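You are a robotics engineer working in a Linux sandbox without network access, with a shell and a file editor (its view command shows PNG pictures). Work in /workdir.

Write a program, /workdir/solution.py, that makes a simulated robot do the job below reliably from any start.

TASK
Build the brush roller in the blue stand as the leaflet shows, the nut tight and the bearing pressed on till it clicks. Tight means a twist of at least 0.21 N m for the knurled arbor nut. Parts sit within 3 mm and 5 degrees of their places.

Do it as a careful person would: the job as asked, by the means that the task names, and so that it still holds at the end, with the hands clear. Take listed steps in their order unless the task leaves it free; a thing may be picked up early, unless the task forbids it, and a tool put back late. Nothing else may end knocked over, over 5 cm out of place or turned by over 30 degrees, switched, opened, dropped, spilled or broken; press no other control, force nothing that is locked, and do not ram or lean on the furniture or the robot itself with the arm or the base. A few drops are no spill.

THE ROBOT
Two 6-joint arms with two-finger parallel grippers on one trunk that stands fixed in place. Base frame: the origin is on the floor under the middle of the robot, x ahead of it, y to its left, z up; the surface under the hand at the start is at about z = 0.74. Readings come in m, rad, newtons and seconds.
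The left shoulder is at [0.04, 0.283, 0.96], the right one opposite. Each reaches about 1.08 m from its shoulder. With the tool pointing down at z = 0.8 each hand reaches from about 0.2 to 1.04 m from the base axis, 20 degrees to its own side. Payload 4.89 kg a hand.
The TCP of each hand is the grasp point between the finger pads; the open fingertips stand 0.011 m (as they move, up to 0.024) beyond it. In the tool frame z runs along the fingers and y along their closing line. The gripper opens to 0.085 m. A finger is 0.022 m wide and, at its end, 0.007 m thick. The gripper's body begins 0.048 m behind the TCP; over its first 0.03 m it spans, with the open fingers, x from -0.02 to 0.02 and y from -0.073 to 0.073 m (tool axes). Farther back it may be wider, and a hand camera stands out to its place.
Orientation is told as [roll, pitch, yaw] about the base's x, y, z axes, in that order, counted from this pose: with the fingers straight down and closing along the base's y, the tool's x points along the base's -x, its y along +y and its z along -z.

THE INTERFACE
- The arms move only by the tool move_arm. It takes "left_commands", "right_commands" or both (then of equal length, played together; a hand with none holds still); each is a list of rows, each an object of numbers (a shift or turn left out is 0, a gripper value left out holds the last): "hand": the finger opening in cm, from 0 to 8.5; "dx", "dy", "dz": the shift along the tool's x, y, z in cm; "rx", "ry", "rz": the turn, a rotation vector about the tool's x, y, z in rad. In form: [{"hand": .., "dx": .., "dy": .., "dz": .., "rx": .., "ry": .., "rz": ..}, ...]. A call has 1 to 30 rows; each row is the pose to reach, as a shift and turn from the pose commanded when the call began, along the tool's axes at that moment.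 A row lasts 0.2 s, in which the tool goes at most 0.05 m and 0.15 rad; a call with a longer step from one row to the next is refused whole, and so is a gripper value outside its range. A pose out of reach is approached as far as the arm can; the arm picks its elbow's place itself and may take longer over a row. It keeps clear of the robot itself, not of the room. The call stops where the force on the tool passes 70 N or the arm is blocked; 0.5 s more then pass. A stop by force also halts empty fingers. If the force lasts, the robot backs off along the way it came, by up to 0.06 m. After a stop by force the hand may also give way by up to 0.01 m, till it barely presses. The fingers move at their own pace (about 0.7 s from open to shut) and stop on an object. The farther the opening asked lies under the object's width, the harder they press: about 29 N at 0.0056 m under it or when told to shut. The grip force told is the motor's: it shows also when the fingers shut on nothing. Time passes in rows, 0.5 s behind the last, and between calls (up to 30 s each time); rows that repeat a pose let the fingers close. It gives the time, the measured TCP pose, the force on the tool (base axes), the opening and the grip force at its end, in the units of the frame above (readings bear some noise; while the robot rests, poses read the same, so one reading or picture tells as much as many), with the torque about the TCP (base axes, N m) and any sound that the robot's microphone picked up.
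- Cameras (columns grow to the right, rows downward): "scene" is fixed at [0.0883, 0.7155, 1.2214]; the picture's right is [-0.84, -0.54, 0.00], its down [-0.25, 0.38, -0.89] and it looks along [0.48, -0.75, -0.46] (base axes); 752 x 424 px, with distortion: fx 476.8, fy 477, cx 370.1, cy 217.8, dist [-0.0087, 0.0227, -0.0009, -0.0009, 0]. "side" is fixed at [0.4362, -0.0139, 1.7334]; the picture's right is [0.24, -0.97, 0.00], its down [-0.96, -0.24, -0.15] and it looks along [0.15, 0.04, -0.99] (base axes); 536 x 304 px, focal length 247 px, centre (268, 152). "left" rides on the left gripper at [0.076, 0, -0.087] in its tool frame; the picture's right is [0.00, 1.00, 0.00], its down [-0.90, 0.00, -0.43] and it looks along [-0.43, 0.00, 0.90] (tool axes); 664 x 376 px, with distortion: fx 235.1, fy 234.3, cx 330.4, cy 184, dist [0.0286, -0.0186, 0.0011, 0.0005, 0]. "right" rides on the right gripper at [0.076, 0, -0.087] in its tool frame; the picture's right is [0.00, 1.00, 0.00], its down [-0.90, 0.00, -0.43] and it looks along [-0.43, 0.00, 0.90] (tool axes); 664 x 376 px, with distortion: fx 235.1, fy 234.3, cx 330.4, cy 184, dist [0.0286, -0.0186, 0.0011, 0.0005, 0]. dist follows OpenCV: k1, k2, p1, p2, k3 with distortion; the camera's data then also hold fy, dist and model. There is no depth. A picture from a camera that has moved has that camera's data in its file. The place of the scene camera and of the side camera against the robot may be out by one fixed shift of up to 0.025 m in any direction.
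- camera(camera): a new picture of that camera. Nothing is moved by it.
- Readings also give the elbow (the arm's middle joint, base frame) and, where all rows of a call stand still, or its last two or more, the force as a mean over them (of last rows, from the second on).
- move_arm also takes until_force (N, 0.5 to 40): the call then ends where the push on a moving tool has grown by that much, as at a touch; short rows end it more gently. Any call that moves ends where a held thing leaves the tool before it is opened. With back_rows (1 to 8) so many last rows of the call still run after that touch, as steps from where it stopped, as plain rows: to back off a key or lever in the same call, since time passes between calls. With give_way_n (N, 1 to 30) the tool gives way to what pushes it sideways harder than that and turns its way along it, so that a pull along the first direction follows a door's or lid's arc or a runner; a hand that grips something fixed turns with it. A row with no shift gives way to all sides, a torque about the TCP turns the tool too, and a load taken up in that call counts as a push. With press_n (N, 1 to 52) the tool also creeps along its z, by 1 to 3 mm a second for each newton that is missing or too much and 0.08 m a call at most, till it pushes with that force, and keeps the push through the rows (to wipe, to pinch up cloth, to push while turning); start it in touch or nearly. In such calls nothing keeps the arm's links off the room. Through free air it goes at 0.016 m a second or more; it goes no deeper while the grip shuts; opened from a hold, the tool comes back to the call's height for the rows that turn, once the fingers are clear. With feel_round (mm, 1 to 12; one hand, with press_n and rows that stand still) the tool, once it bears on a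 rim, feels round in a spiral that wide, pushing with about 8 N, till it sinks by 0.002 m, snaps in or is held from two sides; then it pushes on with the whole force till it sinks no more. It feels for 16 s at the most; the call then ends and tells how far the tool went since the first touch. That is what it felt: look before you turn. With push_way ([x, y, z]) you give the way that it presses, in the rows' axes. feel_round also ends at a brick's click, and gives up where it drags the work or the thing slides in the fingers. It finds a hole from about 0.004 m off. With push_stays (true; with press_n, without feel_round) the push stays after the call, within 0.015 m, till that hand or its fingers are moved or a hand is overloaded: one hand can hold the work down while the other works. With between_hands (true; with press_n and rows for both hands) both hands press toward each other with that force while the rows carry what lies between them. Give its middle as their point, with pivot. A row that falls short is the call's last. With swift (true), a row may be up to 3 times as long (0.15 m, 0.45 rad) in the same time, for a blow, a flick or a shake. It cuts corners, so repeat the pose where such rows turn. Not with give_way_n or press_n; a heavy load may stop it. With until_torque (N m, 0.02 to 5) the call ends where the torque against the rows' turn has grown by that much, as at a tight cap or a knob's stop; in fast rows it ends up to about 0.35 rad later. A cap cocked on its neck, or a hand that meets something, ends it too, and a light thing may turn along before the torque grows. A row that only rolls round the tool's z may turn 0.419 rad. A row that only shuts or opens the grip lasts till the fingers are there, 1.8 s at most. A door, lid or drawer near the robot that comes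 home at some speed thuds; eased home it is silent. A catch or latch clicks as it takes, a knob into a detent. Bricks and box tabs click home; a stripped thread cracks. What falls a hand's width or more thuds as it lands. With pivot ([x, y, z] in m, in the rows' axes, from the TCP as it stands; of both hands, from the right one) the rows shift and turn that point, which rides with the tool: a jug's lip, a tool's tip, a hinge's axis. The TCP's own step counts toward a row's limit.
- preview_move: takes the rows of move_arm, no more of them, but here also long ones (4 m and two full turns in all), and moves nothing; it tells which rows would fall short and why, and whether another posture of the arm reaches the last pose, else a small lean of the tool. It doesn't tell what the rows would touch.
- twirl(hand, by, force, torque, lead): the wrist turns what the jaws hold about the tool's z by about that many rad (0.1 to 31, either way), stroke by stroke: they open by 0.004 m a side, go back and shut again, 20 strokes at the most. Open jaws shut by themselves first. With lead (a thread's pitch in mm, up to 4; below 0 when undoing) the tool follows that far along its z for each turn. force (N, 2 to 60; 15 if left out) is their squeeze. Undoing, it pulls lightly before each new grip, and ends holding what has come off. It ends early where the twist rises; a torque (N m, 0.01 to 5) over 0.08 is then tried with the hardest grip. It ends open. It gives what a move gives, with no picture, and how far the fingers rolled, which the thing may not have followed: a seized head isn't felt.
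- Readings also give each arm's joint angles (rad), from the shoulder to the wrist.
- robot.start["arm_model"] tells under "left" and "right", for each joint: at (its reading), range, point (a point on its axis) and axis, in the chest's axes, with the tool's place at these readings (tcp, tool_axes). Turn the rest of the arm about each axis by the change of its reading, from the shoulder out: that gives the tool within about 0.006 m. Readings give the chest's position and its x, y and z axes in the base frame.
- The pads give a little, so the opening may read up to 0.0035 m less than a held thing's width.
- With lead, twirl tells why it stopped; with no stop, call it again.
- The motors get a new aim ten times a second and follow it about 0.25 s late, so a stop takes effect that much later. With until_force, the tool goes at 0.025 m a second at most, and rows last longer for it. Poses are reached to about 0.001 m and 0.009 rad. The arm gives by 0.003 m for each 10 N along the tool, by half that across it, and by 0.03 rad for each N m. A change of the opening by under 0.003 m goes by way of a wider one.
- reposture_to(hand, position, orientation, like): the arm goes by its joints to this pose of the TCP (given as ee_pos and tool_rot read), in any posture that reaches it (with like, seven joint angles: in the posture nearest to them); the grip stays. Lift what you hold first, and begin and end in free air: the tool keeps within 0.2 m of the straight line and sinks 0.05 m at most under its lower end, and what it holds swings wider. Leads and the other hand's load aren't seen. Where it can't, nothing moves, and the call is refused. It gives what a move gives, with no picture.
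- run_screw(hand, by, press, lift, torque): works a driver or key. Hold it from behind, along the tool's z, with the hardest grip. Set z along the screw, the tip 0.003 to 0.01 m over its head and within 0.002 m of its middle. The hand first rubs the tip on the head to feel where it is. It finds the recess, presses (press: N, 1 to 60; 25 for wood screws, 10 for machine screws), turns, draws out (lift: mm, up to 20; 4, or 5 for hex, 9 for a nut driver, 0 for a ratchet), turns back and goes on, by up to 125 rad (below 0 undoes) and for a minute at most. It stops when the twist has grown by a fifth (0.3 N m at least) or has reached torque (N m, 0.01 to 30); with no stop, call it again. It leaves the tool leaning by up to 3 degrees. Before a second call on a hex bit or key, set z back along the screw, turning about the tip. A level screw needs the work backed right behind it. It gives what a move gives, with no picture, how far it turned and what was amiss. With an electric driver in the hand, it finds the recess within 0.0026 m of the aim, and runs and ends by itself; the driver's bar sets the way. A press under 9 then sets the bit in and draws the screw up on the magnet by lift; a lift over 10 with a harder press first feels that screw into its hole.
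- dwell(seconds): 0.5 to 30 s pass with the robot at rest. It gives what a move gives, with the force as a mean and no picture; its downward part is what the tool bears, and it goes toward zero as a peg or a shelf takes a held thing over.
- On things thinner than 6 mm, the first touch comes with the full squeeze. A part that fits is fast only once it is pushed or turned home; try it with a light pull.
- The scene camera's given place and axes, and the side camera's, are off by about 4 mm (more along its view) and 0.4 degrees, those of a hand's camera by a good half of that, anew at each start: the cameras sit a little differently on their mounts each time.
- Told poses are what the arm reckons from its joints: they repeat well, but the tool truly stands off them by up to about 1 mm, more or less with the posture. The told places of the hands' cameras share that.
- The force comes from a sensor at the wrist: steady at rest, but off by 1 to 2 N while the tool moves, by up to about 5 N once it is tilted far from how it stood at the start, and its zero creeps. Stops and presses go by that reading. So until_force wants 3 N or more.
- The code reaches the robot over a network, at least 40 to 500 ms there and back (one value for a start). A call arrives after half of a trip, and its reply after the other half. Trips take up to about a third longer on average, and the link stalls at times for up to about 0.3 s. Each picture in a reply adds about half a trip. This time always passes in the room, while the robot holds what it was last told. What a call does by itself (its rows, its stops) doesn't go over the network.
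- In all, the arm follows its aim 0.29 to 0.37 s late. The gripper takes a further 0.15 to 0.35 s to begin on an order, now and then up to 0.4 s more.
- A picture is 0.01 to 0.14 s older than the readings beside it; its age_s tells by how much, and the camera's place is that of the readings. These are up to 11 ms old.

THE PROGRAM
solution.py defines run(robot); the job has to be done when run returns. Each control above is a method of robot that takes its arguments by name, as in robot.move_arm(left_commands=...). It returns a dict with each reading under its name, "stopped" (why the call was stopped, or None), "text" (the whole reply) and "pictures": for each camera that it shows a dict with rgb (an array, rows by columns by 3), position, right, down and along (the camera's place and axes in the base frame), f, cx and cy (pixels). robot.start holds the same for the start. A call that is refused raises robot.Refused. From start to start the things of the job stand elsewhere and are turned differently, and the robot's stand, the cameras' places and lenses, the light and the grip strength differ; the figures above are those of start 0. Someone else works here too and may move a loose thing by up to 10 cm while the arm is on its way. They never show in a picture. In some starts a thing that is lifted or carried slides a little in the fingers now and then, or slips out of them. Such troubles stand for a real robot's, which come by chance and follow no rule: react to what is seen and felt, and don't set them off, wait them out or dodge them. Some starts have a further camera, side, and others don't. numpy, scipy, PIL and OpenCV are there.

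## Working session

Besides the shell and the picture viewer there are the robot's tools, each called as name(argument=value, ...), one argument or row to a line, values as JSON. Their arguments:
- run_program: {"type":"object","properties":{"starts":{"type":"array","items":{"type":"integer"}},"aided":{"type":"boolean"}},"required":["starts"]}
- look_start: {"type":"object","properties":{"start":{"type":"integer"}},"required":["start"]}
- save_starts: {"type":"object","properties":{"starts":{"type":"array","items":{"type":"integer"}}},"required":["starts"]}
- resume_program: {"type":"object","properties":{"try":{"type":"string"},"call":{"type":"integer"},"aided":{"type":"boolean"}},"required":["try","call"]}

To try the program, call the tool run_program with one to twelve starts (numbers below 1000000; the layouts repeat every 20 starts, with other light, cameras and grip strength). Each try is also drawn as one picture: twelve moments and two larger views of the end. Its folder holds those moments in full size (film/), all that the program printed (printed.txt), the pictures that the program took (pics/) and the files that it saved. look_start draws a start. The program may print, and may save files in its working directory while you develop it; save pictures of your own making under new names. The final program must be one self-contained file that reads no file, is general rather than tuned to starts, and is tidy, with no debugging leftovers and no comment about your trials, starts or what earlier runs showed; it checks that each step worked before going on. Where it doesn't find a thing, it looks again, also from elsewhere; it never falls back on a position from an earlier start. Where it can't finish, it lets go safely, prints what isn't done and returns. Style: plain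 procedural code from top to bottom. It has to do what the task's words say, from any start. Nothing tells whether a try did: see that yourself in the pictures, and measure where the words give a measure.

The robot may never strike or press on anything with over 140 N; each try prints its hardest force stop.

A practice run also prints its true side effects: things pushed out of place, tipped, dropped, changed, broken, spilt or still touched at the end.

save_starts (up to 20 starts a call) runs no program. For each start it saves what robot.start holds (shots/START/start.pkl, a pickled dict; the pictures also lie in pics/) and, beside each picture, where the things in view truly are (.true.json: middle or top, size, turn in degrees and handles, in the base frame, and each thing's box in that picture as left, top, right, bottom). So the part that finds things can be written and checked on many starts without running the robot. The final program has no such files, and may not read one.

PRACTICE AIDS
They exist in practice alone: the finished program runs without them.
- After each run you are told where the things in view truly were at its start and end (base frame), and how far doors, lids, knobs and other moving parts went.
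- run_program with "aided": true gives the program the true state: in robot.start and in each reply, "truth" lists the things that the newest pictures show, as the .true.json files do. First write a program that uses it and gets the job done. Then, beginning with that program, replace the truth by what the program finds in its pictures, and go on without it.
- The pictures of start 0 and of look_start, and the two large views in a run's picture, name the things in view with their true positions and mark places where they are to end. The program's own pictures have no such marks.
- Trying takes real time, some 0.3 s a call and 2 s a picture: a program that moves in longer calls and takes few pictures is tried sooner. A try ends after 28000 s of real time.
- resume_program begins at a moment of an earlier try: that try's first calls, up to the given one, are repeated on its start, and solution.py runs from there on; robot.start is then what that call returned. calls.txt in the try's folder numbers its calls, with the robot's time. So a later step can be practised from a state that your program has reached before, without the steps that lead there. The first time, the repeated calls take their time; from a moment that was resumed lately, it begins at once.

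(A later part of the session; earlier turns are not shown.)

```bash
cd /workdir && for s in 6 7; do awk '/screw_nut/{f=1} /put_on_bearing/{f=0} f' runs/013_start$s/log.txt | grep -v dwell| cut -c1-170 | sed 's/  */ /g; s/move_ r//' | awk 'NR<10 || NR>30' | head -90; echo; done
```

```text
 413.0 screw_nut (right [599.6 100.4 940. ])
 414.7 #210  [600.3 99.8 941.3] [ 0. -0.1 0.1] F [-0.3 -0.2 -0.1] Tz 0.0 w 45.2 0.0 
 417.2 #211  [600.3 99.7 941.3] [ 0.2 -0.2 171.1] F [-0.5 -0.7 -0.1] Tz 0.0 w 45.2 0.1 
 418.4 #212  [599.5 100.4 942.2] [ 0.2 -0.2 171. ] F [-0.5 -0.7 0. ] Tz 0.0 w 45.2 0.1 
 420.3 #213  [599.5 100.2 942.1] [ 0. 0. 171.] F [-0.5 -0.8 -0.2] Tz 0.0 w 32.8 31.9 
 424.1 #214  [599.8 100.1 940.6] [ -0.1 0.1 -103.9] F [-0.5 -0.3 0.1] Tz 0.05 w 32.8 33.3 {'until_torque': 0.1} 
 425.8 #215  [599.8 100.1 940.6] [ -0.1 0.1 -103.9] F [-0.3 -0.2 -0.2] Tz 0.01 w 44.8 0.0 
 429.3 #216  [599.5 100.5 940.6] [ 0.2 0. 171.3] F [-0.4 -0.8 -0.2] Tz 0.01 w 44.8 0.1 
 430.4 #217  [599.5 100.5 940.7] [ 0.2 0. 171.1] F [-0.2 -0.3 -0.2] Tz 0.0 w 44.8 0.0 
 485.0 #239  [599.8 100.1 932.5] [ -0.2 0.1 -103.8] F [-0.1 -0.8 -0.1] Tz 0.03 w 32.0 32.8 {'until_torque': 0.1} 
 486.7 #240  [599.8 100.1 932.5] [ -0.2 0.1 -103.8] F [-0.5 -0.1 -0.2] Tz -0.01 w 45.2 0.0 
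 490.1 #241  [599.9 100.8 932.8] [ 0.1 0. 171. ] F [-0.3 -0.2 -0.2] Tz 0.0 w 45.2 0.1 
 491.2 #242  [599.8 100.8 932.9] [ 0.1 0. 170.9] F [-0.1 0.1 -0.5] Tz 0.01 w 45.2 0.0 
 492.9 #243  [599.9 100.5 933. ] [ 0.1 0. 171.1] F [ 0.1 -1. -0.8] Tz 0.02 w 32.8 32.6 
 496.6 #244  [600.1 100.2 931.4] [ 0. -0.2 -103.8] F [-0.1 -1. -0.5] Tz 0.03 w 32.8 32.6 {'until_torque': 0.1} 
 498.4 #245  [600.1 100.1 931.4] [ 0. -0.2 -103.8] F [-0.4 0. -0.2] Tz 0.01 w 44.8 0.1 
 501.8 #246  [599.1 100.4 931.2] [ 0. -0.1 171.3] F [ 0.1 -0.5 -0.5] Tz 0.0 w 44.8 0.1 
 502.9 #247  [599.1 100.3 931.2] [ -0.1 0. 171.2] F [ 0. -0.5 -0.5] Tz 0.01 w 44.8 0.1 
 504.8 #248  [599.1 100.2 931.2] [ -0.1 0. 171.2] F [-0.3 -0.5 -0.2] Tz 0.01 w 32.8 32.7 
 508.5 #249  [599.6 100.3 929.9] [ 0. 0. -69.6] F [ 1.5 0.6 -0.1] Tz -0.16 w 32.4 32.6 {'until_torque': 0.1} stopped in row 12 (right hand): the torque 
 510.2 #250  [599.6 100.2 929.9] [ 0. 0. -68.5] F [-0.4 0.3 -0.2] Tz 0.0 w 45.5 0.0 
 512.5 #251  [599.7 100.2 930.1] [ 0.2 -0.1 90.9] F [-0.2 -0.2 -0.6] Tz 0.0 w 45.5 0.0 
 513.6 #252  [599.6 100.2 930.1] [ 0.2 -0.1 90.8] F [-0.1 0. -0.5] Tz -0.01 w 45.5 0.1 
 515.3 #253  [599.7 100.3 930.2] [ 0. 0.2 90.8] F [ 0.8 -0.6 -0.3] Tz -0.02 w 32.8 33.0 
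 516.9 #254  [599.7 100.2 930.2] [ 0.1 0.2 87.8] F [-0.1 -0.6 -0.4] Tz 0.06 w 32.8 32.7 
 518.4 #255  [599.7 100.2 930.2] [ 0. 0.1 84.4] F [1.3 0.7 0.1] Tz 0.08 w 32.8 32.6 
 519.9 #256  [599.9 100.2 930.2] [ 0. 0.2 80.9] F [ 1.1 0.1 -0.2] Tz 0.1 w 32.8 33.1 
 521.4 #257  [600. 100.3 930.2] [ 0.1 0.2 77.7] F [ 0.4 0.2 -0.4] Tz 0.12 w 32.8 32.7 
 522.9 #258  [600.1 100.3 930.2] [ 0.1 0.2 74.3] F [-0.1 -0.5 0.2] Tz 0.13 w 32.8 32.8 
 524.4 #259  [599.9 99.9 930.2] [ 0.1 0.2 70.6] F [ 0.1 -1.1 0.2] Tz 0.14 w 32.8 33.1 
 526.0 #260  [599.8 100.6 930.2] [-0.1 0.1 67.1] F [ 2.9 0.8 -0.2] Tz 0.08 w 32.8 32.9 
 527.5 #261  [599.8 100.4 930.2] [-0.2 0. 63.6] F [ 0.9 -0.4 -0.3] Tz 0.08 w 32.4 33.0 
 529.1 #262  [600. 100.4 930.2] [-0.2 0. 60.5] F [ 0.3 -0.5 0. ] Tz 0.13 w 32.0 33.1 
 530.6 #263  [600. 100.1 930.2] [-0.2 0. 56.9] F [ 0. -0.7 0.1] Tz 0.19 w 32.0 32.8 
 532.1 #264  [600. 100.1 930.2] [-0.2 0. 53.6] F [ 0.4 -0.4 -0.4] Tz 0.21 w 32.0 32.7 
 533.6 #265  [600. 100.1 930.2] [-0.1 0. 50.3] F [ 0.1 -0.2 0.2] Tz 0.25 w 32.0 33.1 
 536.2 twist () -> 0.1633
 537.7 #268  [600.1 100.1 930.1] [-0.1 0. 46.9] F [-0.2 -0.2 -0.2] Tz 0.27 w 32.0 32.2 
 540.2 twist () -> 0.18
 541.7 #271  [600.1 100.1 930.1] [-0.1 0.1 43.6] F [-0.3 -0.3 -0.3] Tz 0.31 w 32.0 33.0 
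 544.3 twist () -> 0.21
 545.8 #274  [600. 100. 930.1] [-0.1 0.1 40.2] F [-0.1 -0.7 -0.3] Tz 0.4 w 32.0 32.5 
 548.3 twist () -> 0.2567
 549.8 #277  [600.1 100.1 930.1] [-0.2 0.1 36.7] F [ 0.4 0. -0.3] Tz 0.36 w 32.4 33.0 
 552.4 twist () -> 0.2467
 554.1 #280  [599.2 99.8 930.1] [-0.2 0.1 35.8] F [-0.3 -0.5 -0.2] Tz 0.01 w 45.5 0.0 
 555.6 #281  [598.7 100.2 930.1] [-0.1 0.1 91.2] F [-0.2 -0.4 0. ] Tz 0.01 w 45.5 0.0 
 556.7 #282  [599.4 100.9 929.5] [-0.1 0.1 91.1] F [ 0.2 -0.4 -0.6] Tz 0.02 w 45.5 0.1 
 559.1 #283  [599.5 100.9 929.9] [-0.1 0.1 91.1] F [ 0.9 0. -0.2] Tz 0.03 w 32.8 32.3 
 560.6 #284  [599.7 101. 929.9] [-0.1 0.1 88.4] F [ 0.5 0.2 -0.8] Tz 0.28 w 32.8 33.4 
 563.1 twist () -> 0.2167
 564.7 #287  [599.8 101. 929.8] [-0.1 0.1 84.6] F [ 0.2 -0.7 -0.1] Tz 0.26 w 32.8 33.2 
 567.2 twist () -> 0.2
 568.8 #290  [599.8 101.1 929.8] [-0.1 0.1 81.2] F [-0.3 0. -0.5] Tz 0.23 w 32.8 33.1 
 571.5 twist () -> 0.1867
 573.0 #293  [599.9 101.1 929.8] [-0.1 0.1 77.8] F [ 0.2 -0.8 -0.1] Tz 0.19 w 32.8 33.3 
 574.5 #294  [599.9 100.9 929.8] [-0.1 0.1 74.4] F [ 0.2 -0.7 -0.1] Tz 0.16 w 32.8 32.9 
 576.0 #295  [600.3 101. 929.6] [-0.1 0.1 70.6] F [ 0.2 -0.8 0. ] Tz 0.09 w 32.4 32.9 
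 577.6 #296  [600.1 100.7 929.6] [-0.1 0. 67.4] F [ 0.9 -0.4 -0.4] Tz 0.25 w 32.0 33.0 
 580.1 twist () -> 0.21
 581.6 #299  [600.2 100.7 929.6] [-0.1 0. 64.2] F [ 0.2 -0.4 -0.3] Tz 0.35 w 32.0 32.8 
 584.2 twist () -> 0.25
 585.7 #302  [600.2 100.7 929.6] [-0.1 0.1 61.1] F [ 0.2 -0.1 -0.2] Tz 0.38 w 32.0 32.9 
 588.4 twist () -> 0.2633
 589.9 #305  [600.3 100.7 929.5] [-0.1 0.1 57.6] F [ 0.1 -0.1 -0.3] Tz 0.39 w 32.4 32.0 
 592.4 twist () -> 0.2767
 594.0 #308  [600.4 100.7 929.5] [-0.1 0.1 54.1] F [-0.2 -0.9 0. ] Tz 0.37 w 32.4 32.8 
 596.5 twist () -> 0.27
 598.0 #311  [600.4 100.7 929.5] [-0.1 0.1 50.4] F [ 0. -0.9 -0.5] Tz 0.34 w 32.8 32.8 
 600.5 twist () -> 0.2667
 602.1 #314  [600.4 100.7 929.5] [-0.1 0.1 47.1] F [ 0. -0.5 -0.4] Tz 0.32 w 32.8 32.9 
 604.7 twist () -> 0.2567
 606.2 #317  [600.3 100.7 929.5] [-0.2 -0.1 43.6] F [ 2.8 0.4 -0.4] Tz 0.28 w 32.8 32.7 
 608.8 twist () -> 0.2467
 610.3 #320  [600.5 100.9 929.4] [-0.1 -0.1 39.8] F [ 2.6 -2. -0.3] Tz 0.25 w 32.8 32.8 
 612.9 twist () -> 0.2367
 614.4 #323  [599.7 100.3 929.5] [-0.1 -0.2 36.4] F [ 2.1 -1.2 -0.7] Tz 0.21 w 32.8 33.0 
 616.1 #324  [599.3 101.1 929.6] [-0.1 -0.2 35.9] F [ 0.4 -0.5 -0.2] Tz -0.01 w 44.8 0.0 
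 617.6 #325  [599.3 101.1 929.7] [ 0. -0.2 91.1] F [ 0. -0.5 -0.3] Tz 0.02 w 44.8 0.1 
 618.7 #326  [599.8 100.1 929.6] [ 0. -0.2 91. ] F [-0.2 -0.2 -0.3] Tz 0.02 w 44.8 0.0 
 621.2 #327  [600. 100. 929.7] [ 0. -0.2 91. ] F [-0.1 -0.5 -0.2] Tz 0.02 w 32.0 32.3 
 622.8 #328  [600. 100.1 929.8] [ 0. -0.2 88.2] F [ 0.3 0.2 -0.6] Tz 0.27 w 32.0 32.5 
 625.2 twist () -> 0.2333
 626.8 #331  [600. 100.1 929.7] [ 0. -0.2 85.2] F [ 0. -0.2 -0.9] Tz 0.35 w 32.0 32.2 
 629.3 twist () -> 0.2767
 630.8 #334  [600. 100.2 929.7] [ 0. -0.2 81.5] F [ 0.5 0.1 -0.4] Tz 0.4 w 32.4 32.8 
 633.3 twist () -> 0.2967
 634.8 #337  [600. 100.2 929.7] [ 0. -0.2 78.3] F [ 0.7 -0.4 -0.6] Tz 0.45 w 32.4 32.6 
 637.3 twist () -> 0.3233
 638.9 #340  [600.1 100.3 929.7] [ 0. -0.2 74.8] F [ 0. -0.3 -0.4] Tz 0.44 w 32.8 32.9 

 372.7 screw_nut (right [651.3 99.5 940. ])
 374.4 #218  [650.9 99.6 941.4] [-0.2 0.1 -0.3] F [-0.1 0.1 0.7] Tz -0.01 w 44.8 0.0 
 376.8 #219  [650.8 99.3 941.5] [ 0.3 -0.1 169. ] F [-0.1 0.1 -0.3] Tz -0.01 w 44.8 0.1 
 377.7 #220  [651.5 99.6 942.7] [ 0.3 -0.1 169. ] F [-0.1 0. -0.3] Tz 0.02 w 44.8 0.1 
 379.8 #221  [651.5 99.5 942.9] [ 0.3 -0.1 169. ] F [ 0. -0.6 0.1] Tz 0.0 w 32.8 33.0 
 382.9 #222  [650.8 99.7 941.4] [ 0. 0.1 -106.1] F [-0.4 0.6 3. ] Tz 0.04 w 32.8 33.1 {'until_torque': 0.1} 
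 384.4 #223  [650.8 99.5 940.9] [ 0. 0.1 -106.1] F [-0.2 0.1 0.3] Tz 0.0 w 45.1 0.1 
 387.7 #224  [651.2 99.9 941.3] [ 0.1 -0.2 169.3] F [-0.4 -0.3 0.4] Tz 0.01 w 45.1 0.1 
 388.6 #225  [651.7 99.2 939.8] [ 0.1 -0.2 169.1] F [-0.1 0.2 0.4] Tz 0.0 w 45.1 0.0 
 436.9 #247  [650.8 99.4 933.3] [ -0.3 0. -106.2] F [-0.9 1.4 2.9] Tz 0.02 w 32.5 32.3 {'until_torque': 0.1} 
 438.4 #248  [651. 99.1 932.8] [ -0.3 0. -106.2] F [0. 0.3 0.6] Tz 0.0 w 45.6 0.2 
 441.7 #249  [651.1 99.2 933.3] [ 0. -0.2 169.3] F [-0.3 -0.3 0.6] Tz -0.01 w 45.6 0.1 
 442.6 #250  [651.5 99.5 932.3] [ 0. -0.2 169. ] F [0.2 0. 0.3] Tz 0.0 w 45.6 0.1 
 444.3 #251  [651.5 99.8 932.4] [ 0.1 0.1 169. ] F [-0.4 -0.3 0.7] Tz -0.02 w 32.8 32.9 
 448.2 #252  [651.8 99.8 930.9] [ -0.5 -0.1 -106. ] F [-1.4 0.6 0.5] Tz 0.0 w 32.8 32.8 {'until_torque': 0.1} 
 449.9 #253  [651.3 99.9 930.9] [ 0.3 0.1 -106. ] F [-0.3 0. 0.4] Tz 0.0 w 45.1 0.1 
 453.2 #254  [651.9 99.8 931.2] [ -0.2 0. 169.5] F [0. 0.2 0.2] Tz 0.01 w 45.1 0.1 
 454.2 #255  [651.9 99.6 931.2] [ -0.2 0. 169.3] F [-0.1 0. 0.2] Tz 0.0 w 45.1 0.0 
 455.9 #256  [651.5 100. 931.3] [ -0.1 0.1 169.3] F [-0.1 -0.9 1. ] Tz 0.0 w 32.8 32.9 
 458.9 #257  [650.6 99.8 930. ] [ -0.1 0. -71.4] F [-1. -0.4 0.3] Tz -0.17 w 32.8 32.7 {'until_torque': 0.1} stopped in row 12 (right hand): the torque 
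 460.4 #258  [650.6 99.9 930. ] [ -0.1 0. -71.2] F [-0.2 -0.1 0.3] Tz 0.01 w 45.1 0.1 
 462.6 #259  [650.6 99.9 929.6] [ 0.2 0.1 89.3] F [ 0.1 -0.2 0.6] Tz -0.02 w 45.1 0.1 
 463.5 #260  [651.1 99.3 929.6] [ 0.2 0.1 89. ] F [ 0.2 -0.2 0.4] Tz 0.01 w 45.1 0.1 
 465.9 #261  [651. 99.3 929.7] [ 0.2 0.1 89. ] F [-0.7 -0.1 0.5] Tz -0.01 w 32.5 33.1 
 467.2 #262  [650.9 99.4 929.7] [ 0.2 0.2 85.6] F [-0.2 0.1 0.4] Tz 0.04 w 32.5 32.3 
 468.5 #263  [650.5 99.4 929.7] [ 0.1 0.2 82.3] F [-2. -0.5 0.5] Tz 0.12 w 32.5 32.9 
 469.8 #264  [650.9 99.5 929.7] [ 0.2 0.2 79. ] F [-3.9 -0.4 0.3] Tz 0.17 w 32.5 32.5 
 471.1 #265  [650.8 99.5 929.7] [ 0.2 0.3 75.8] F [-4. -0.6 0.4] Tz 0.22 w 32.5 32.3 
 473.4 twist () -> 0.16
 474.7 #268  [650.5 99.3 929.6] [ 0.1 0.2 72.4] F [-2.9 0.9 0.1] Tz 0.25 w 32.5 33.0 
 477.0 twist () -> 0.1833
 478.3 #271  [650.5 99.8 929.6] [ 0.2 0.3 68.9] F [-2.5 0.9 0.6] Tz 0.25 w 32.8 32.7 
 480.5 twist () -> 0.19
 481.8 #274  [650.4 99.4 929.6] [ 0.3 0.3 65.4] F [-3.2 -0.3 0.2] Tz 0.27 w 32.8 33.7 
 484.1 twist () -> 0.2033
 485.4 #277  [650.8 99.8 929.6] [ 0.4 0.2 62.2] F [-3.9 -0.2 0.1] Tz 0.24 w 32.8 33.1 
 487.7 twist () -> 0.1867
 489.0 #280  [650.5 99.5 929.6] [ 0.2 0. 58.6] F [-3.9 -0.5 0.8] Tz 0.25 w 32.8 32.2 
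 491.3 twist () -> 0.2033
 492.6 #283  [650.4 99.3 929.6] [ 0.4 0. 55.3] F [-3.4 1. 0.2] Tz 0.21 w 32.8 32.5 
 494.0 #284  [650.7 99.7 929.5] [ 0.1 0.2 51.6] F [-2.1 1.7 0.5] Tz 0.18 w 32.8 32.8 
 495.3 #285  [650.6 99.4 929.5] [ 0.3 0.2 48.4] F [-2.8 1.5 0.8] Tz 0.16 w 32.5 32.2 
 496.6 #286  [651.3 99.5 929.6] [ 0.2 0.2 44.8] F [-1.8 1.5 0.1] Tz 0.14 w 31.9 32.9 
 497.9 #287  [650.8 99.8 929.5] [ 0.2 0.2 41.4] F [-2.2 1.2 0.3] Tz 0.28 w 31.9 33.2 
 500.1 twist () -> 0.22
 501.4 #290  [650.5 99.4 929.5] [ 0.2 0.3 38.4] F [-2.5 1.5 0.5] Tz 0.38 w 31.9 33.1 
 503.7 twist () -> 0.2867
 505.0 #293  [650.5 99.5 929.6] [ 0.2 0.5 34.9] F [-3.8 0.4 0.5] Tz 0.42 w 32.5 32.7 
 507.3 twist () -> 0.32
 508.8 #296  [651.1 98.8 929.8] [-0.2 0. 34. ] F [-0.4 -0.2 0.6] Tz -0.01 w 45.6 0.0 
 510.1 #297  [651.2 99. 929.9] [ 0. 0.1 88.9] F [-0.4 -0.5 0.5] Tz -0.01 w 45.6 0.1 
 511.0 #298  [652. 99.5 929.8] [ 0. 0.1 88.6] F [ 0.1 -0.2 0.6] Tz 0.0 w 45.6 0.1 
 512.7 #299  [651.8 99.5 929.9] [ 0. 0.1 88.8] F [-0.8 -0.2 0.3] Tz 0.0 w 32.8 32.9 
 514.0 #300  [651. 99.5 929.7] [ 0. 0.1 86.1] F [-3.4 -0.4 0.1] Tz 0.28 w 32.8 33.3 
 516.2 twist () -> 0.2367
 517.5 #303  [651.1 99.4 929.7] [ 0.2 0.2 82.5] F [-4.1 -0.5 0.5] Tz 0.26 w 32.8 32.6 
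 519.8 twist () -> 0.2367
 521.1 #306  [651.1 99.4 929.6] [ 0.1 -0.1 79.2] F [-4. -0.3 0.7] Tz 0.22 w 32.8 33.2 
 523.4 twist () -> 0.2067
 524.7 #309  [651.2 99.5 929.7] [ 0.3 0. 75.6] F [-3.3 -0.1 0.8] Tz 0.16 w 32.8 32.8 
 526.0 #310  [651.5 99.5 929.7] [ 0.1 0. 71.6] F [-2.4 -0.8 0.6] Tz 0.01 w 31.9 32.7 
 527.3 #311  [651.2 99.6 929.7] [ 0.2 0.1 68.7] F [-4.2 -0.5 0.7] Tz 0.23 w 31.9 33.1 
 529.5 twist () -> 0.2233
 530.8 #314  [650.9 99.6 929.7] [ 0.2 0. 65.3] F [-3.1 0.7 0.7] Tz 0.37 w 31.9 32.8 
 533.1 twist () -> 0.3067
 534.4 #317  [651.2 100. 929.6] [ 0.3 0.1 62.3] F [-4.4 0.5 0.7] Tz 0.41 w 32.5 32.5 
 536.7 twist () -> 0.3333
 536.7 screw_nut -> 0.3323
 538.2 #320  [651.9 99.9 930.7] [ 0. -0.1 61.4] F [ 0.2 -0.2 0.2] Tz -0.03 w 48.4 0.1 
 538.2 ring_seat (right nut)
 539.3 #321  [651.7 99.7 985.6] [ 0. -0.2 61.4] F [ 0.2 -0.3 -0.3] Tz -0.01 w 48.4 0.1 
 540.6 #322  [651.8 99.6 985.7] [ 0. -0.2 -0.7] F [-0.5 0.1 0.3] Tz -0.02 w 48.4 0.0 
 541.7 #323  [620.8 99.5 984.5] [ 0. -0.2 -0.1] F [ 0.1 -0.1 0.4] Tz 0.01 w 85.1 0.1 
 541.7 #324 PIC right
 541.7 TRUTH arbor flange [0.65, 0.1, 0.898] yaw 85.0 tilt 0 [0.893, 0.904]
 541.7 TRUTH nylon wheel brush [0.65, 0.1, 0.882] yaw -83.0 tilt 0 [0.872, 0.893]
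 541.7 TRUTH knurled arbor nut [0.65, 0.1, 0.911] yaw 21.0 tilt 0 [0.904, 0.918]
 541.7 fit (nut [650.8 99.7 869. ]) -> ([650.8 99.7 916. ] R[0. 0. 0.] 3.95)
 541.7 ring_seat -> 0.902
```

```bash
cd /workdir && wc -l dev/main.py && sed -n 1,460p dev/main.py
```

```text
892 dev/main.py
"""Builds the brush roller: arbor into the stand, rings on in the leaflet's order, nut tight, bearing clicked on.

Things are found with the hand cameras: by their colour against the wooden table first, then by fitting their edges.
Lengths are in m. A ring's place is the middle of its top face, the arbor's the middle of its foot.
"""
import cv2
import numpy as np
from scipy.optimize import least_squares
from scipy.spatial.transform import Rotation

ORDER = ('flange', 'steel brush', 'spacer', 'brass brush', 'spacer', 'nylon brush', 'flange', 'nut', 'bearing')

# Sizes, the radii of the circles seen on top, and the colours of face and rim against the wood (see TINT).
BRUSH = dict(radius=0.0275, height=0.021, circles=(0.016, 0.0085), wall=False)
PARTS = {
    'flange': dict(radius=0.021, height=0.0107, circles=(0.0207, 0.0088), wall=True,
                   face=(-0.8, -0.19, -0.43), rim=(-0.8, -0.14, -0.33)),
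    'spacer': dict(radius=0.014, height=0.0107, circles=(0.0137, 0.0085), wall=True,
                   face=(0.22, -0.18, -0.4), rim=(-0.18, -0.01, -0.03)),
    'steel brush': dict(BRUSH, face=(-0.2, -0.55, -1.15), rim=(-0.15, -0.26, -0.6)),
    'brass brush': dict(BRUSH, face=(0.02, 0.01, 1.0), rim=(-0.76, 0.11, 1.33)),
    'nylon brush': dict(BRUSH, face=(-0.4, 0.95, 0.2), rim=(-0.85, 0.8, 0.16)),
    'nut': dict(radius=0.0165, height=0.014, circles=(0.0163, 0.0087), wall=True,
                face=(-0.1, -0.03, 0.06), rim=(-0.35, 0.03, 0.13)),
    'bearing': dict(radius=0.016, height=0.010, circles=(0.0158, 0.0135, 0.009, 0.0062), wall=False,
                    face=(0.05, 0.21, 0.03), rim=(-0.2, -0.01, -0.07)),
}
# The stand's plate, block and socket: half length, half width, height.
PLATE, BLOCK, SOCKET = (0.0498, 0.060, 0.0125), (0.0262, 0.0262, 0.050), (0.0079, 0.0079, 0.050)
# Heights on the arbor over its foot.
SQUARE, COLLAR, GRIP, THREAD, SHOULDER, ARBOR = 0.032, 0.040, 0.147, 0.158, 0.164, 0.182
LEAD = 0.002
HOLDER = 0.008
TIGHT = 0.21

TABLE = 0.74
FOOT = TABLE + BLOCK[2] - SQUARE
TRAVEL = FOOT + ARBOR + 0.045
PALM = 0.046
UP = np.array([0.0, 0.0, 1.0])
LEVEL = np.eye(3)
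DOWN = np.diag([-1.0, 1.0, -1.0])
CELL = 0.002
MAP = np.stack(np.meshgrid(np.arange(0.15, 1.15, CELL), np.arange(-0.75, 0.75, CELL), [0.0], indexing='ij'), -1)[:, :, 0]
# Log RGB to brightness, redness and yellowness.
TINT = np.array([[1 / 3, 1 / 3, 1 / 3], [1, -1, 0], [0.5, 0.5, -1]], np.float32)
# Where the hands look from, round by round: x, y, z and forward tilt.
LOOKOUTS = (
    ((0.50, -0.22, 1.06, 0.0), (0.74, -0.20, 1.06, 0.2), (0.50, 0.28, 1.06, 0.0), (0.74, 0.28, 1.06, 0.2)),
    ((0.62, -0.38, 1.0, 0.0), (0.76, -0.05, 1.0, 0.2), (0.52, -0.03, 1.0, 0.0),
     (0.52, 0.15, 1.0, 0.0), (0.78, 0.15, 1.0, 0.2), (0.66, 0.44, 1.0, 0.0)),
    ((0.36, -0.25, 1.02, 0.0), (0.80, -0.35, 1.02, 0.3), (0.64, -0.12, 1.02, 0.0),
     (0.64, 0.10, 1.02, 0.0), (0.80, 0.40, 1.02, 0.3), (0.36, 0.25, 1.02, 0.0)),
)


# ---------------------------------------------------------------- pictures

def turned(roll=0.0, pitch=0.0, yaw=0.0):
    return Rotation.from_euler('xyz', [roll, pitch, yaw]).as_matrix()


def at_height(place, z):
    return np.array([place[0], place[1], z])


def apart(a, b):
    return np.hypot(a[0] - b[0], a[1] - b[1])


def against_wood(rgb):
    """Each pixel's tint less that of the bare table round it, which takes out the light and the colour cast."""
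    tint = np.log(rgb + 4) @ TINT.T
    woody = (np.abs(tint[..., 1] - 0.23) < 0.15) & (np.abs(tint[..., 2] - 0.5) < 0.25)
    woody[int(0.55 * len(rgb)):] = False
    usual = np.median(tint[woody] if woody.any() else tint[0], 0)
    weight = (np.abs(tint - usual) < [0.7, 0.07, 0.13]).all(-1).astype(np.float32)[..., None] + 1e-4
    nearby = cv2.GaussianBlur(weight * np.where(weight > 1, tint, usual), (0, 0), 22)
    return tint - nearby / cv2.GaussianBlur(weight, (0, 0), 22)[..., None]


def remount(view, mount):
    """The view with its camera shifted and turned on its mount."""
    axes = Rotation.from_rotvec(mount[3:]).as_matrix() @ view['told axes']
    return dict(view, axes=axes, eye=view['told eye'] + mount[:3] @ view['told axes'])


def make_view(picture, mount):
    rgb = cv2.GaussianBlur(picture['rgb'].astype(np.float32), (0, 0), 0.6)
    view = {'tint': against_wood(rgb),
            'across': cv2.Scharr(rgb, cv2.CV_32F, 1, 0) / 32,
            'downward': cv2.Scharr(rgb, cv2.CV_32F, 0, 1) / 32,
            'told eye': np.array(picture['position'], float),
            'told axes': np.array([picture['right'], picture['down'], picture['along']], float),
            'focal': np.array([picture['f'], picture.get('fy', picture['f'])]),
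            'centre': np.array([picture['cx'], picture['cy']]) - 1.0,
            'dist': picture.get('dist', np.zeros(5))}
    return remount(view, mount)


def project(view, points):
    local = (points - view['eye']) @ view['axes'].T
    depth = np.maximum(local[..., 2], 1e-3)
    x, y = local[..., 0] / depth, local[..., 1] / depth
    k1, k2, p1, p2, k3 = view['dist']
    r2 = np.minimum(x * x + y * y, 3.0)
    gain = 1 + r2 * (k1 + r2 * (k2 + r2 * k3))
    bent = np.stack([x * gain + 2 * p1 * x * y + p2 * (r2 + 2 * x * x),
                     y * gain + 2 * p2 * x * y + p1 * (r2 + 2 * y * y)], -1)
    return bent * view['focal'] + view['centre']


def sample(image, pixels):
    flat = np.clip(pixels, -9, 9999).reshape(-1, 2).astype(np.float32)
    padded = np.pad(flat, ((0, -len(flat) % 1024), (0, 0))).reshape(-1, 1024, 2)
    values = cv2.remap(image, padded, None, cv2.INTER_LINEAR)
    return values.reshape(-1, 3)[:len(flat)].reshape(*pixels.shape[:-1], 3)


def in_sight(view, points):
    """Whether points show in the part of the picture that the fingers leave free, and not too slantwise."""
    height, width = view['tint'].shape[:2]
    share = project(view, points) / [width, height]
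    steep = np.linalg.norm((points - view['eye'])[..., :2], axis=-1) < 1.3 * (view['eye'][2] - points[..., 2])
    return steep & (np.abs(share - [0.5, 0.28]) < [0.495, 0.275]).all(-1)


# ---------------------------------------------------------------- fitting edges

def arc(radius, z, middle=0.0, span=2 * np.pi, pieces=12):
    angle = middle + span * ((np.arange(pieces)[:, None] + np.linspace(0, 1, 5)) / pieces - 0.5)
    return np.stack([radius * np.cos(angle), radius * np.sin(angle), np.full_like(angle, z)], -1)


def straight(a, b, pieces):
    share = (np.arange(pieces)[:, None] + np.linspace(0, 1, 5)) / pieces
    return np.array(a) + share[..., None] * (np.array(b) - np.array(a))


def stand_outline(eye):
    lines = []
    for (x, y, top), pieces in ((PLATE, 8), (BLOCK, 5), (SOCKET, 2)):
        corners = np.array([[x, y], [-x, y], [-x, -y], [x, -y]])
        for a, b in zip(corners, np.roll(corners, 1, 0)):
            z = 0.0 if top == PLATE[2] and (eye[:2] - (a + b) / 2) @ (a + b) > 0 else top
            side = straight([*(a + 0.05 * (b - a)), z], [*(b + 0.05 * (a - b)), z], pieces)
            sight = side[:, 2, None] + np.linspace(0, 1, 80)[:, None] * (eye - side[:, 2, None])
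            hidden = (np.abs(sight) < np.add(BLOCK, 0.004)).all(-1).any(-1)
            lines.append(side[~hidden | (top == BLOCK[2])])
    return lines


def outline(kind, eye):
    """Short pieces of a thing's edges as they show from the eye, all in the thing's own axes."""
    facing = np.arctan2(eye[1], eye[0])
    if kind == 'stand':
        lines = stand_outline(eye)
    elif kind == 'tip':
        lines = [arc(0.0047, ARBOR, facing, pieces=8), arc(0.006, ARBOR - 0.0013, facing, 4.4, 6)]
    elif kind == 'arbor':
        lines = [arc(0.0138, COLLAR, facing, 4.4, 8), arc(0.0073, SHOULDER - 0.001, facing, 2.6, 4),
                 arc(0.0047, ARBOR, facing, pieces=8)]
        for side in turned(yaw=facing)[:, 1] * [[1], [-1]]:
            lines.append(straight(0.0078 * side + 0.05 * UP, 0.0078 * side + 0.13 * UP, 6))
            lines.append(straight(0.006 * side + 0.168 * UP, 0.006 * side + 0.18 * UP, 2))
    else:
        part = PARTS[kind]
        lines = [arc(radius, 0.0, facing) for radius in part['circles']]
        if part['wall'] and np.hypot(eye[0], eye[1]) > 2 * part['radius']:
            lines.append(arc(part['circles'][0], 0.0004 - part['height'], facing, 2.0, 4))
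    return np.concatenate(lines)


def edge_pixels(view, lines):
    pixels = project(view, lines)
    step = np.diff(pixels, axis=-2)
    normal = step[..., ::-1] * [1, -1] / (np.linalg.norm(step, axis=-1, keepdims=True) + 1e-9)
    return (pixels[..., 1:, :] + pixels[..., :-1, :]) / 2, normal


def contrast(view, middle, normal):
    change = sample(view['across'], middle) * normal[..., :1] + sample(view['downward'], middle) * normal[..., 1:]
    return np.linalg.norm(change.mean(-2), axis=-1)


def fit(view, kind, place, frame, shift, turn=(0, 0, 0), step=0.001, rounds=3):
    """Searches shifts and turns along the frame's axes, ever finer, for the pose with the sharpest edges."""
    lines = outline(kind, frame.T @ (view['eye'] - place))
    reach, best = np.array([*shift, *turn], float), np.zeros(6)
    steps = step * np.repeat([1.0, 8 if kind == 'arbor' else 25 if kind == 'stand' else 60], 3)
    for _ in range(rounds):
        spans = [np.arange(-round(far / each), round(far / each) + 1) * each for far, each in zip(reach, steps)]
        trials = best + np.stack(np.meshgrid(*spans, indexing='ij'), -1).reshape(-1, 6)
        places, frames = place + trials[:, :3] @ frame.T, frame @ Rotation.from_rotvec(trials[:, 3:]).as_matrix()
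        sharpness = np.zeros(len(trials))
        for some in np.array_split(np.arange(len(trials)), len(trials) // 1000 + 1):
            points = lines.reshape(-1, 3) @ frames[some].transpose(0, 2, 1) + places[some, None]
            sharpness[some] = np.sqrt(contrast(view, *edge_pixels(view, points.reshape(-1, *lines.shape)))).mean(-1)
        k = sharpness.argmax()
        best, reach, steps = trials[k], steps * (reach > 0), steps / 3
    return places[k], frames[k], sharpness[k]


def fit_mount(views, place, frame):
    """How the camera truly sits on its mount, and where the stand is, from views of the stand from two sides."""
    poses = [fit(view, 'stand', place, frame, (0.009, 0.009, 0), (0, 0, 0.025), rounds=2)[:2] for view in views]
    guess = np.array([0, 0, 0, 0, 0, 0, place[0], place[1], np.arctan2(frame[1, 0], frame[0, 0])])

    def misses(guess, edges):
        all_misses = [0.6 * guess[:6] / np.repeat([0.002, 0.004], 3)]
        for view, points, found, normals in edges:
            points = at_height(guess[6:], TABLE) + points @ turned(yaw=guess[8]).T
            miss = ((project(remount(view, guess[:6]), points) - found) * normals).sum(1)
            all_misses.append(miss / (1 + (miss / 0.5) ** 2) ** 0.25)
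        return np.concatenate(all_misses)

    for reach in (3.0, 2.0, 2.0, 1.5):
        edges, shifts = [], np.linspace(-reach, reach, 41)
        for view, (place, frame) in zip(views, poses):
            view = remount(view, guess[:6])
            lines = outline('stand', frame.T @ (view['eye'] - place))
            middle, normal = edge_pixels(view, place + lines @ frame.T)
            strength = contrast(view, middle + shifts[:, None, None, None] * normal, normal)
            best = strength.argmax(0)
            good = (best > 0) & (best < len(shifts) - 1) & (strength.max(0) > 1.5)
            found = middle.mean(1) + shifts[best, None] * normal.mean(1)
            edges.append((view, lines[good, 2], found[good], normal.mean(1)[good]))
        result = least_squares(misses, guess, x_scale=0.001, args=(edges,))
        guess = result.x
        poses = [(at_height(guess[6:], TABLE), turned(yaw=guess[8]))] * len(views)
    return guess[:6], poses[0], np.median(np.abs(result.fun))


# ---------------------------------------------------------------- finding things

def overhead(view, height):
    """The picture laid on the map at this height over the table, and which of the map it covers."""
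    points = MAP + (TABLE + height) * UP
    return sample(view['tint'], project(view, points)), in_sight(view, points)


def share_of_views(views, height, test):
    maps = [overhead(view, height) for view in views]
    return sum(1.0 * (test(tint) & seen) for tint, seen in maps) / np.maximum(sum(1 * seen for _, seen in maps), 1)


def is_wood(tint):
    return (np.abs(tint - [-0.1, 0, 0]) < [0.5, 0.1, 0.2]).all(-1)


def is_blue(tint):
    return (tint[..., 1] < -0.55) & (tint[..., 2] < -0.8)


def is_grey(tint):
    return (np.abs(tint[..., 1:] - [-0.2, -0.42]) < [0.16, 0.28]).all(-1)


def ring_mean(image, inner, outer):
    reach = np.arange(-int(outer / CELL), int(outer / CELL) + 1) * CELL
    radius = np.hypot(reach, reach[:, None])
    kernel = ((radius >= inner) & (radius <= outer)).astype(np.float32)
    return cv2.filter2D(image.astype(np.float32), -1, kernel / kernel.sum())


def peaks(score, least, count):
    """The best cells of a map, well apart."""
    score, cells = score.copy(), []
    while len(cells) < count and score.max() > least:
        cells.append(np.unravel_index(score.argmax(), score.shape))
        score[np.linalg.norm(MAP - MAP[cells[-1]], axis=-1) < 0.025] = least
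    return cells


def colour_miss(tint, kind, zone):
    expected = np.array(PARTS[kind][zone])
    slack = np.array([0.28, 0.05, 0.1]) + [0.1, 0.2, 0.2] * np.abs(expected)
    return (((tint - expected) / slack) ** 2).sum(-1) * (0.4 if kind == 'bearing' else 1)


def tints_round(view, place, radius):
    return sample(view['tint'], project(view, place + arc(radius, 0.0).reshape(-1, 3)))


def unlikeness(view, kind, place, sharpness):
    """How little the picture at this place looks like such a part: under 5 it passes for one."""
    bore, face, rim = (tints_round(view, place, radius) for radius in (0.003, 0.0115, 0.0185))
    colours = colour_miss(face, kind, 'face').mean() + 0.5 * colour_miss(rim.mean(0), kind, 'rim')
    too_light = max(0, bore[:, 0].mean() + (1.0 if kind == 'nut' else 0.3))
    return colours + 15 * too_light + 5 * max(0, 4 - sharpness)


def find_parts(view):
    found = []
    for kind, part in PARTS.items():
        tint, seen = overhead(view, part['height'])
        crowded = 15 * np.maximum(0, 0.45 - ring_mean(is_wood(tint), 0.034, 0.042))
        miss = ring_mean(np.minimum(colour_miss(tint, kind, 'face'), 20), 0.010, 0.013) + crowded
        miss += 6 * np.maximum(ring_mean(tint[..., 0], 0, 0.005) + 1.3, 0) + 99 * (ring_mean(seen, 0, 0.02) < 0.99)
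        for cell in peaks(-miss, -8, 6):
            place = at_height(MAP[cell], TABLE + part['height'])
            place, _, sharpness = fit(view, kind, place, LEVEL, (0.004, 0.004, 0), rounds=2)
            found.append(dict(kind=kind, place=place, miss=unlikeness(view, kind, place, sharpness) + crowded[cell]))
    kept = []
    for part in sorted(found, key=lambda part: part['miss']):
        if part['miss'] < 5 and all(apart(part['place'], other['place']) > 0.025 for other in kept):
            kept.append(part)
    return kept


def steepest(views, place):
    """The view that shows this place best, or None."""
    showing = [view for view in views if in_sight(view, place + arc(0.025, 0.0)).all()]
    return min(showing, key=lambda view: apart(view['eye'], place), default=None)


def find_stand(views):
    blue, wood = share_of_views(views, PLATE[2], is_blue), share_of_views(views, PLATE[2], is_wood)
    score = np.minimum(ring_mean(blue, 0.036, 0.05), 0.7) + ring_mean(wood, 0.085, 0.1) - ring_mean(wood, 0, 0.055)
    for cell in peaks(score, 1.0, 2):
        place = at_height(MAP[cell], TABLE)
        view = steepest(views, place)
        if view:
            place, frame, _ = fit(view, 'stand', place, LEVEL, (0.016, 0.016, 0), (0, 0, np.pi / 2), 0.002, 1)
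            place, frame, sharpness = fit(view, 'stand', place, frame, (0.003, 0.003, 0), (0, 0, 0.05), rounds=2)
            if sharpness > 2.7:
                return place, frame
    return None


def find_holders(views):
    """Places that look like the arbor's grey holder, the likeliest first."""
    grey, wood = share_of_views(views, HOLDER, is_grey), share_of_views(views, HOLDER, is_wood)
    score = ring_mean(grey, 0, 0.026) + ring_mean(wood, 0.04, 0.05) - ring_mean(wood, 0.021, 0.025)
    return [at_height(MAP[cell], TABLE + HOLDER) for cell in peaks(score, 1.1, 3)]


# ---------------------------------------------------------------- moving

def reading(arm, name):
    return np.array(arm['reply'][arm['name'] + '_' + name])


def measured_pose(arm):
    return reading(arm, 'ee_pos'), turned(*reading(arm, 'tool_rot')) @ DOWN


def yaw_of(frame):
    return np.arctan2(-frame[0, 1], frame[1, 1])


def wrist(arm):
    """How far the hand is yawed from the middle of its wrist's range."""
    return arm['side'] * reading(arm, 'joint angles')[-1]


def finger_reach(opening):
    """How far the fingertips stand beyond the TCP: the fingers swing on links."""
    return np.sqrt(0.0573 ** 2 - (opening / 2 - 0.0055) ** 2) - 0.0327


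def send(arm, steps, place, frame, opening=None, **guard):
    """Plays rows and keeps track of the commanded pose. Returns whether the call was stopped."""
    rows = [dict(zip(('dx', 'dy', 'dz', 'rx', 'ry', 'rz'), map(float, step * np.repeat([100, 1], 3)))) for step in steps]
    if opening is not None:
        rows = [dict(row, hand=100 * float(opening)) for row in rows]
    arm['reply'] = arm['robot'].move_arm(**{arm['name'] + '_commands': rows}, **guard)
    stopped = bool(arm['reply']['stopped'])
    true_place, true_frame = measured_pose(arm)
    trust = 1.0 if stopped or 'press_n' in guard or np.linalg.norm(true_place - place) > 0.004 else 0.3
    arm['place'] = place + trust * (true_place - place)
    arm['frame'] = frame @ Rotation.from_rotvec(trust * Rotation.from_matrix(frame.T @ true_frame).as_rotvec()).as_matrix()
    return stopped


def move(arm, place, frame=None, opening=None, step=0.045, hold=1, **guard):
    frame = arm['frame'] if frame is None else frame
    shift, turn = arm['frame'].T @ (place - arm['place']), Rotation.from_matrix(arm['frame'].T @ frame).as_rotvec()
    count = int(max(np.linalg.norm(shift) / step, np.linalg.norm(turn) / 0.14)) + 1
    if count + hold > 30:
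        halfway = (arm['place'] + place) / 2, arm['frame'] @ Rotation.from_rotvec(turn / 2).as_matrix()
        return move(arm, *halfway, opening, step, 0, **guard) or move(arm, place, frame, opening, step, hold, **guard)
    shares = np.minimum(np.arange(1, count + hold + 1) / count, 1)
    return send(arm, shares[:, None] * np.concatenate([shift, turn]), place, frame, opening, **guard)


def roll(arm, angle, sink=0.0, step=0.4, hold=0, **guard):
    """Turns the hand about its own axis, clockwise from above, and sinks along it."""
    count = int(abs(angle) / step) + 1
    shares = np.minimum(np.arange(1, count + hold + 1) / count, 1)
    place, frame = arm['place'] + sink * arm['frame'][:, 2], arm['frame'] @ turned(yaw=angle)
    return send(arm, shares[:, None] * np.array([0, 0, sink, 0, 0, angle]), place, frame, **guard)


def turn_to(arm, yaw):
    goal = (yaw - yaw_of(arm['frame']) + wrist(arm) + np.pi) % (2 * np.pi) - np.pi
    while abs(wrist(arm) - goal) > 0.15:
        before = wrist(arm)
        roll(arm, np.clip(before - goal, -3, 3))
        if abs(wrist(arm) - before) < 0.05:
            raise RuntimeError('the wrist is blocked')


def set_fingers(arm, opening):
    send(arm, np.zeros((2, 6)), arm['place'], arm['frame'], opening)


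def holds(arm, width):
    return abs(reading(arm, 'gripper_width') - width) < 0.004


def look(arm):
    return make_view(arm['robot'].camera(camera=arm['name'])['pictures'][arm['name']], arm['mount'])


def within_reach(arm, place):
    """The place, drawn in toward the arm's base if the upright hand can't get that far."""
    reach = np.hypot(np.sqrt(0.817 ** 2 - (place[2] - 0.718) ** 2) + 0.1, 0.133) - 0.018
    base = np.array([0.06, 0.42 * arm['side'], place[2]])
    return base + (place - base) * min(1, reach / apart(place, base))


def rise(arm):
    if arm['place'][2] < TRAVEL - 0.005:
        move(arm, within_reach(arm, at_height(arm['place'], TRAVEL)), step=0.035, hold=0)


def travel(arm, place, z=TRAVEL, opening=None, pitch=0.0):
    """Goes over everything on the table to above this place, the hand unturned."""
    rise(arm)
    turn_to(arm, 0.0)
    arm['parked'] = False
    move(arm, within_reach(arm, at_height(place, z)), turned(pitch=pitch) @ DOWN, opening)


def park(arm):
    if not arm['parked']:
        travel(arm, (0.45, 0.45 * arm['side']), 1.06)
        arm['parked'] = True


def arm_for(job, place):
    """The arm to work at this place; the other gets out of its way."""
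    arm, other = sorted(job['arms'], key=lambda arm: -arm['side'] * (place[1] + 0.02 * arm['side'] * arm['parked'] * -1))
    park(other)
    return arm


def obstacles(job):
    """Upright cylinders that the hand must keep clear of: x, y, radius and top."""
    stand, frame = job['stand']
    things = [(*part['place'][:2], PARTS[part['kind']]['radius'], part['place'][2]) for part in job['parts']]
    for x, y, top in (PLATE, BLOCK):
        for edge in np.linspace(-1, 1, 13):
            for corner in ((edge * x, y), (edge * x, -y), (x, edge * y), (-x, edge * y)):
                things.append((*(stand + frame @ [*corner, 0])[:2], 0.0, TABLE + top + 0.004))
    things += [(*job['holder'][:2], 0.034, TABLE + 0.012), (*job['holder'][:2], 0.017, TABLE + HOLDER + SQUARE)]
    if job['stack'] is None:
        things.append((*job['holder'][:2], 0.014, TABLE + HOLDER + ARBOR))
    else:
```

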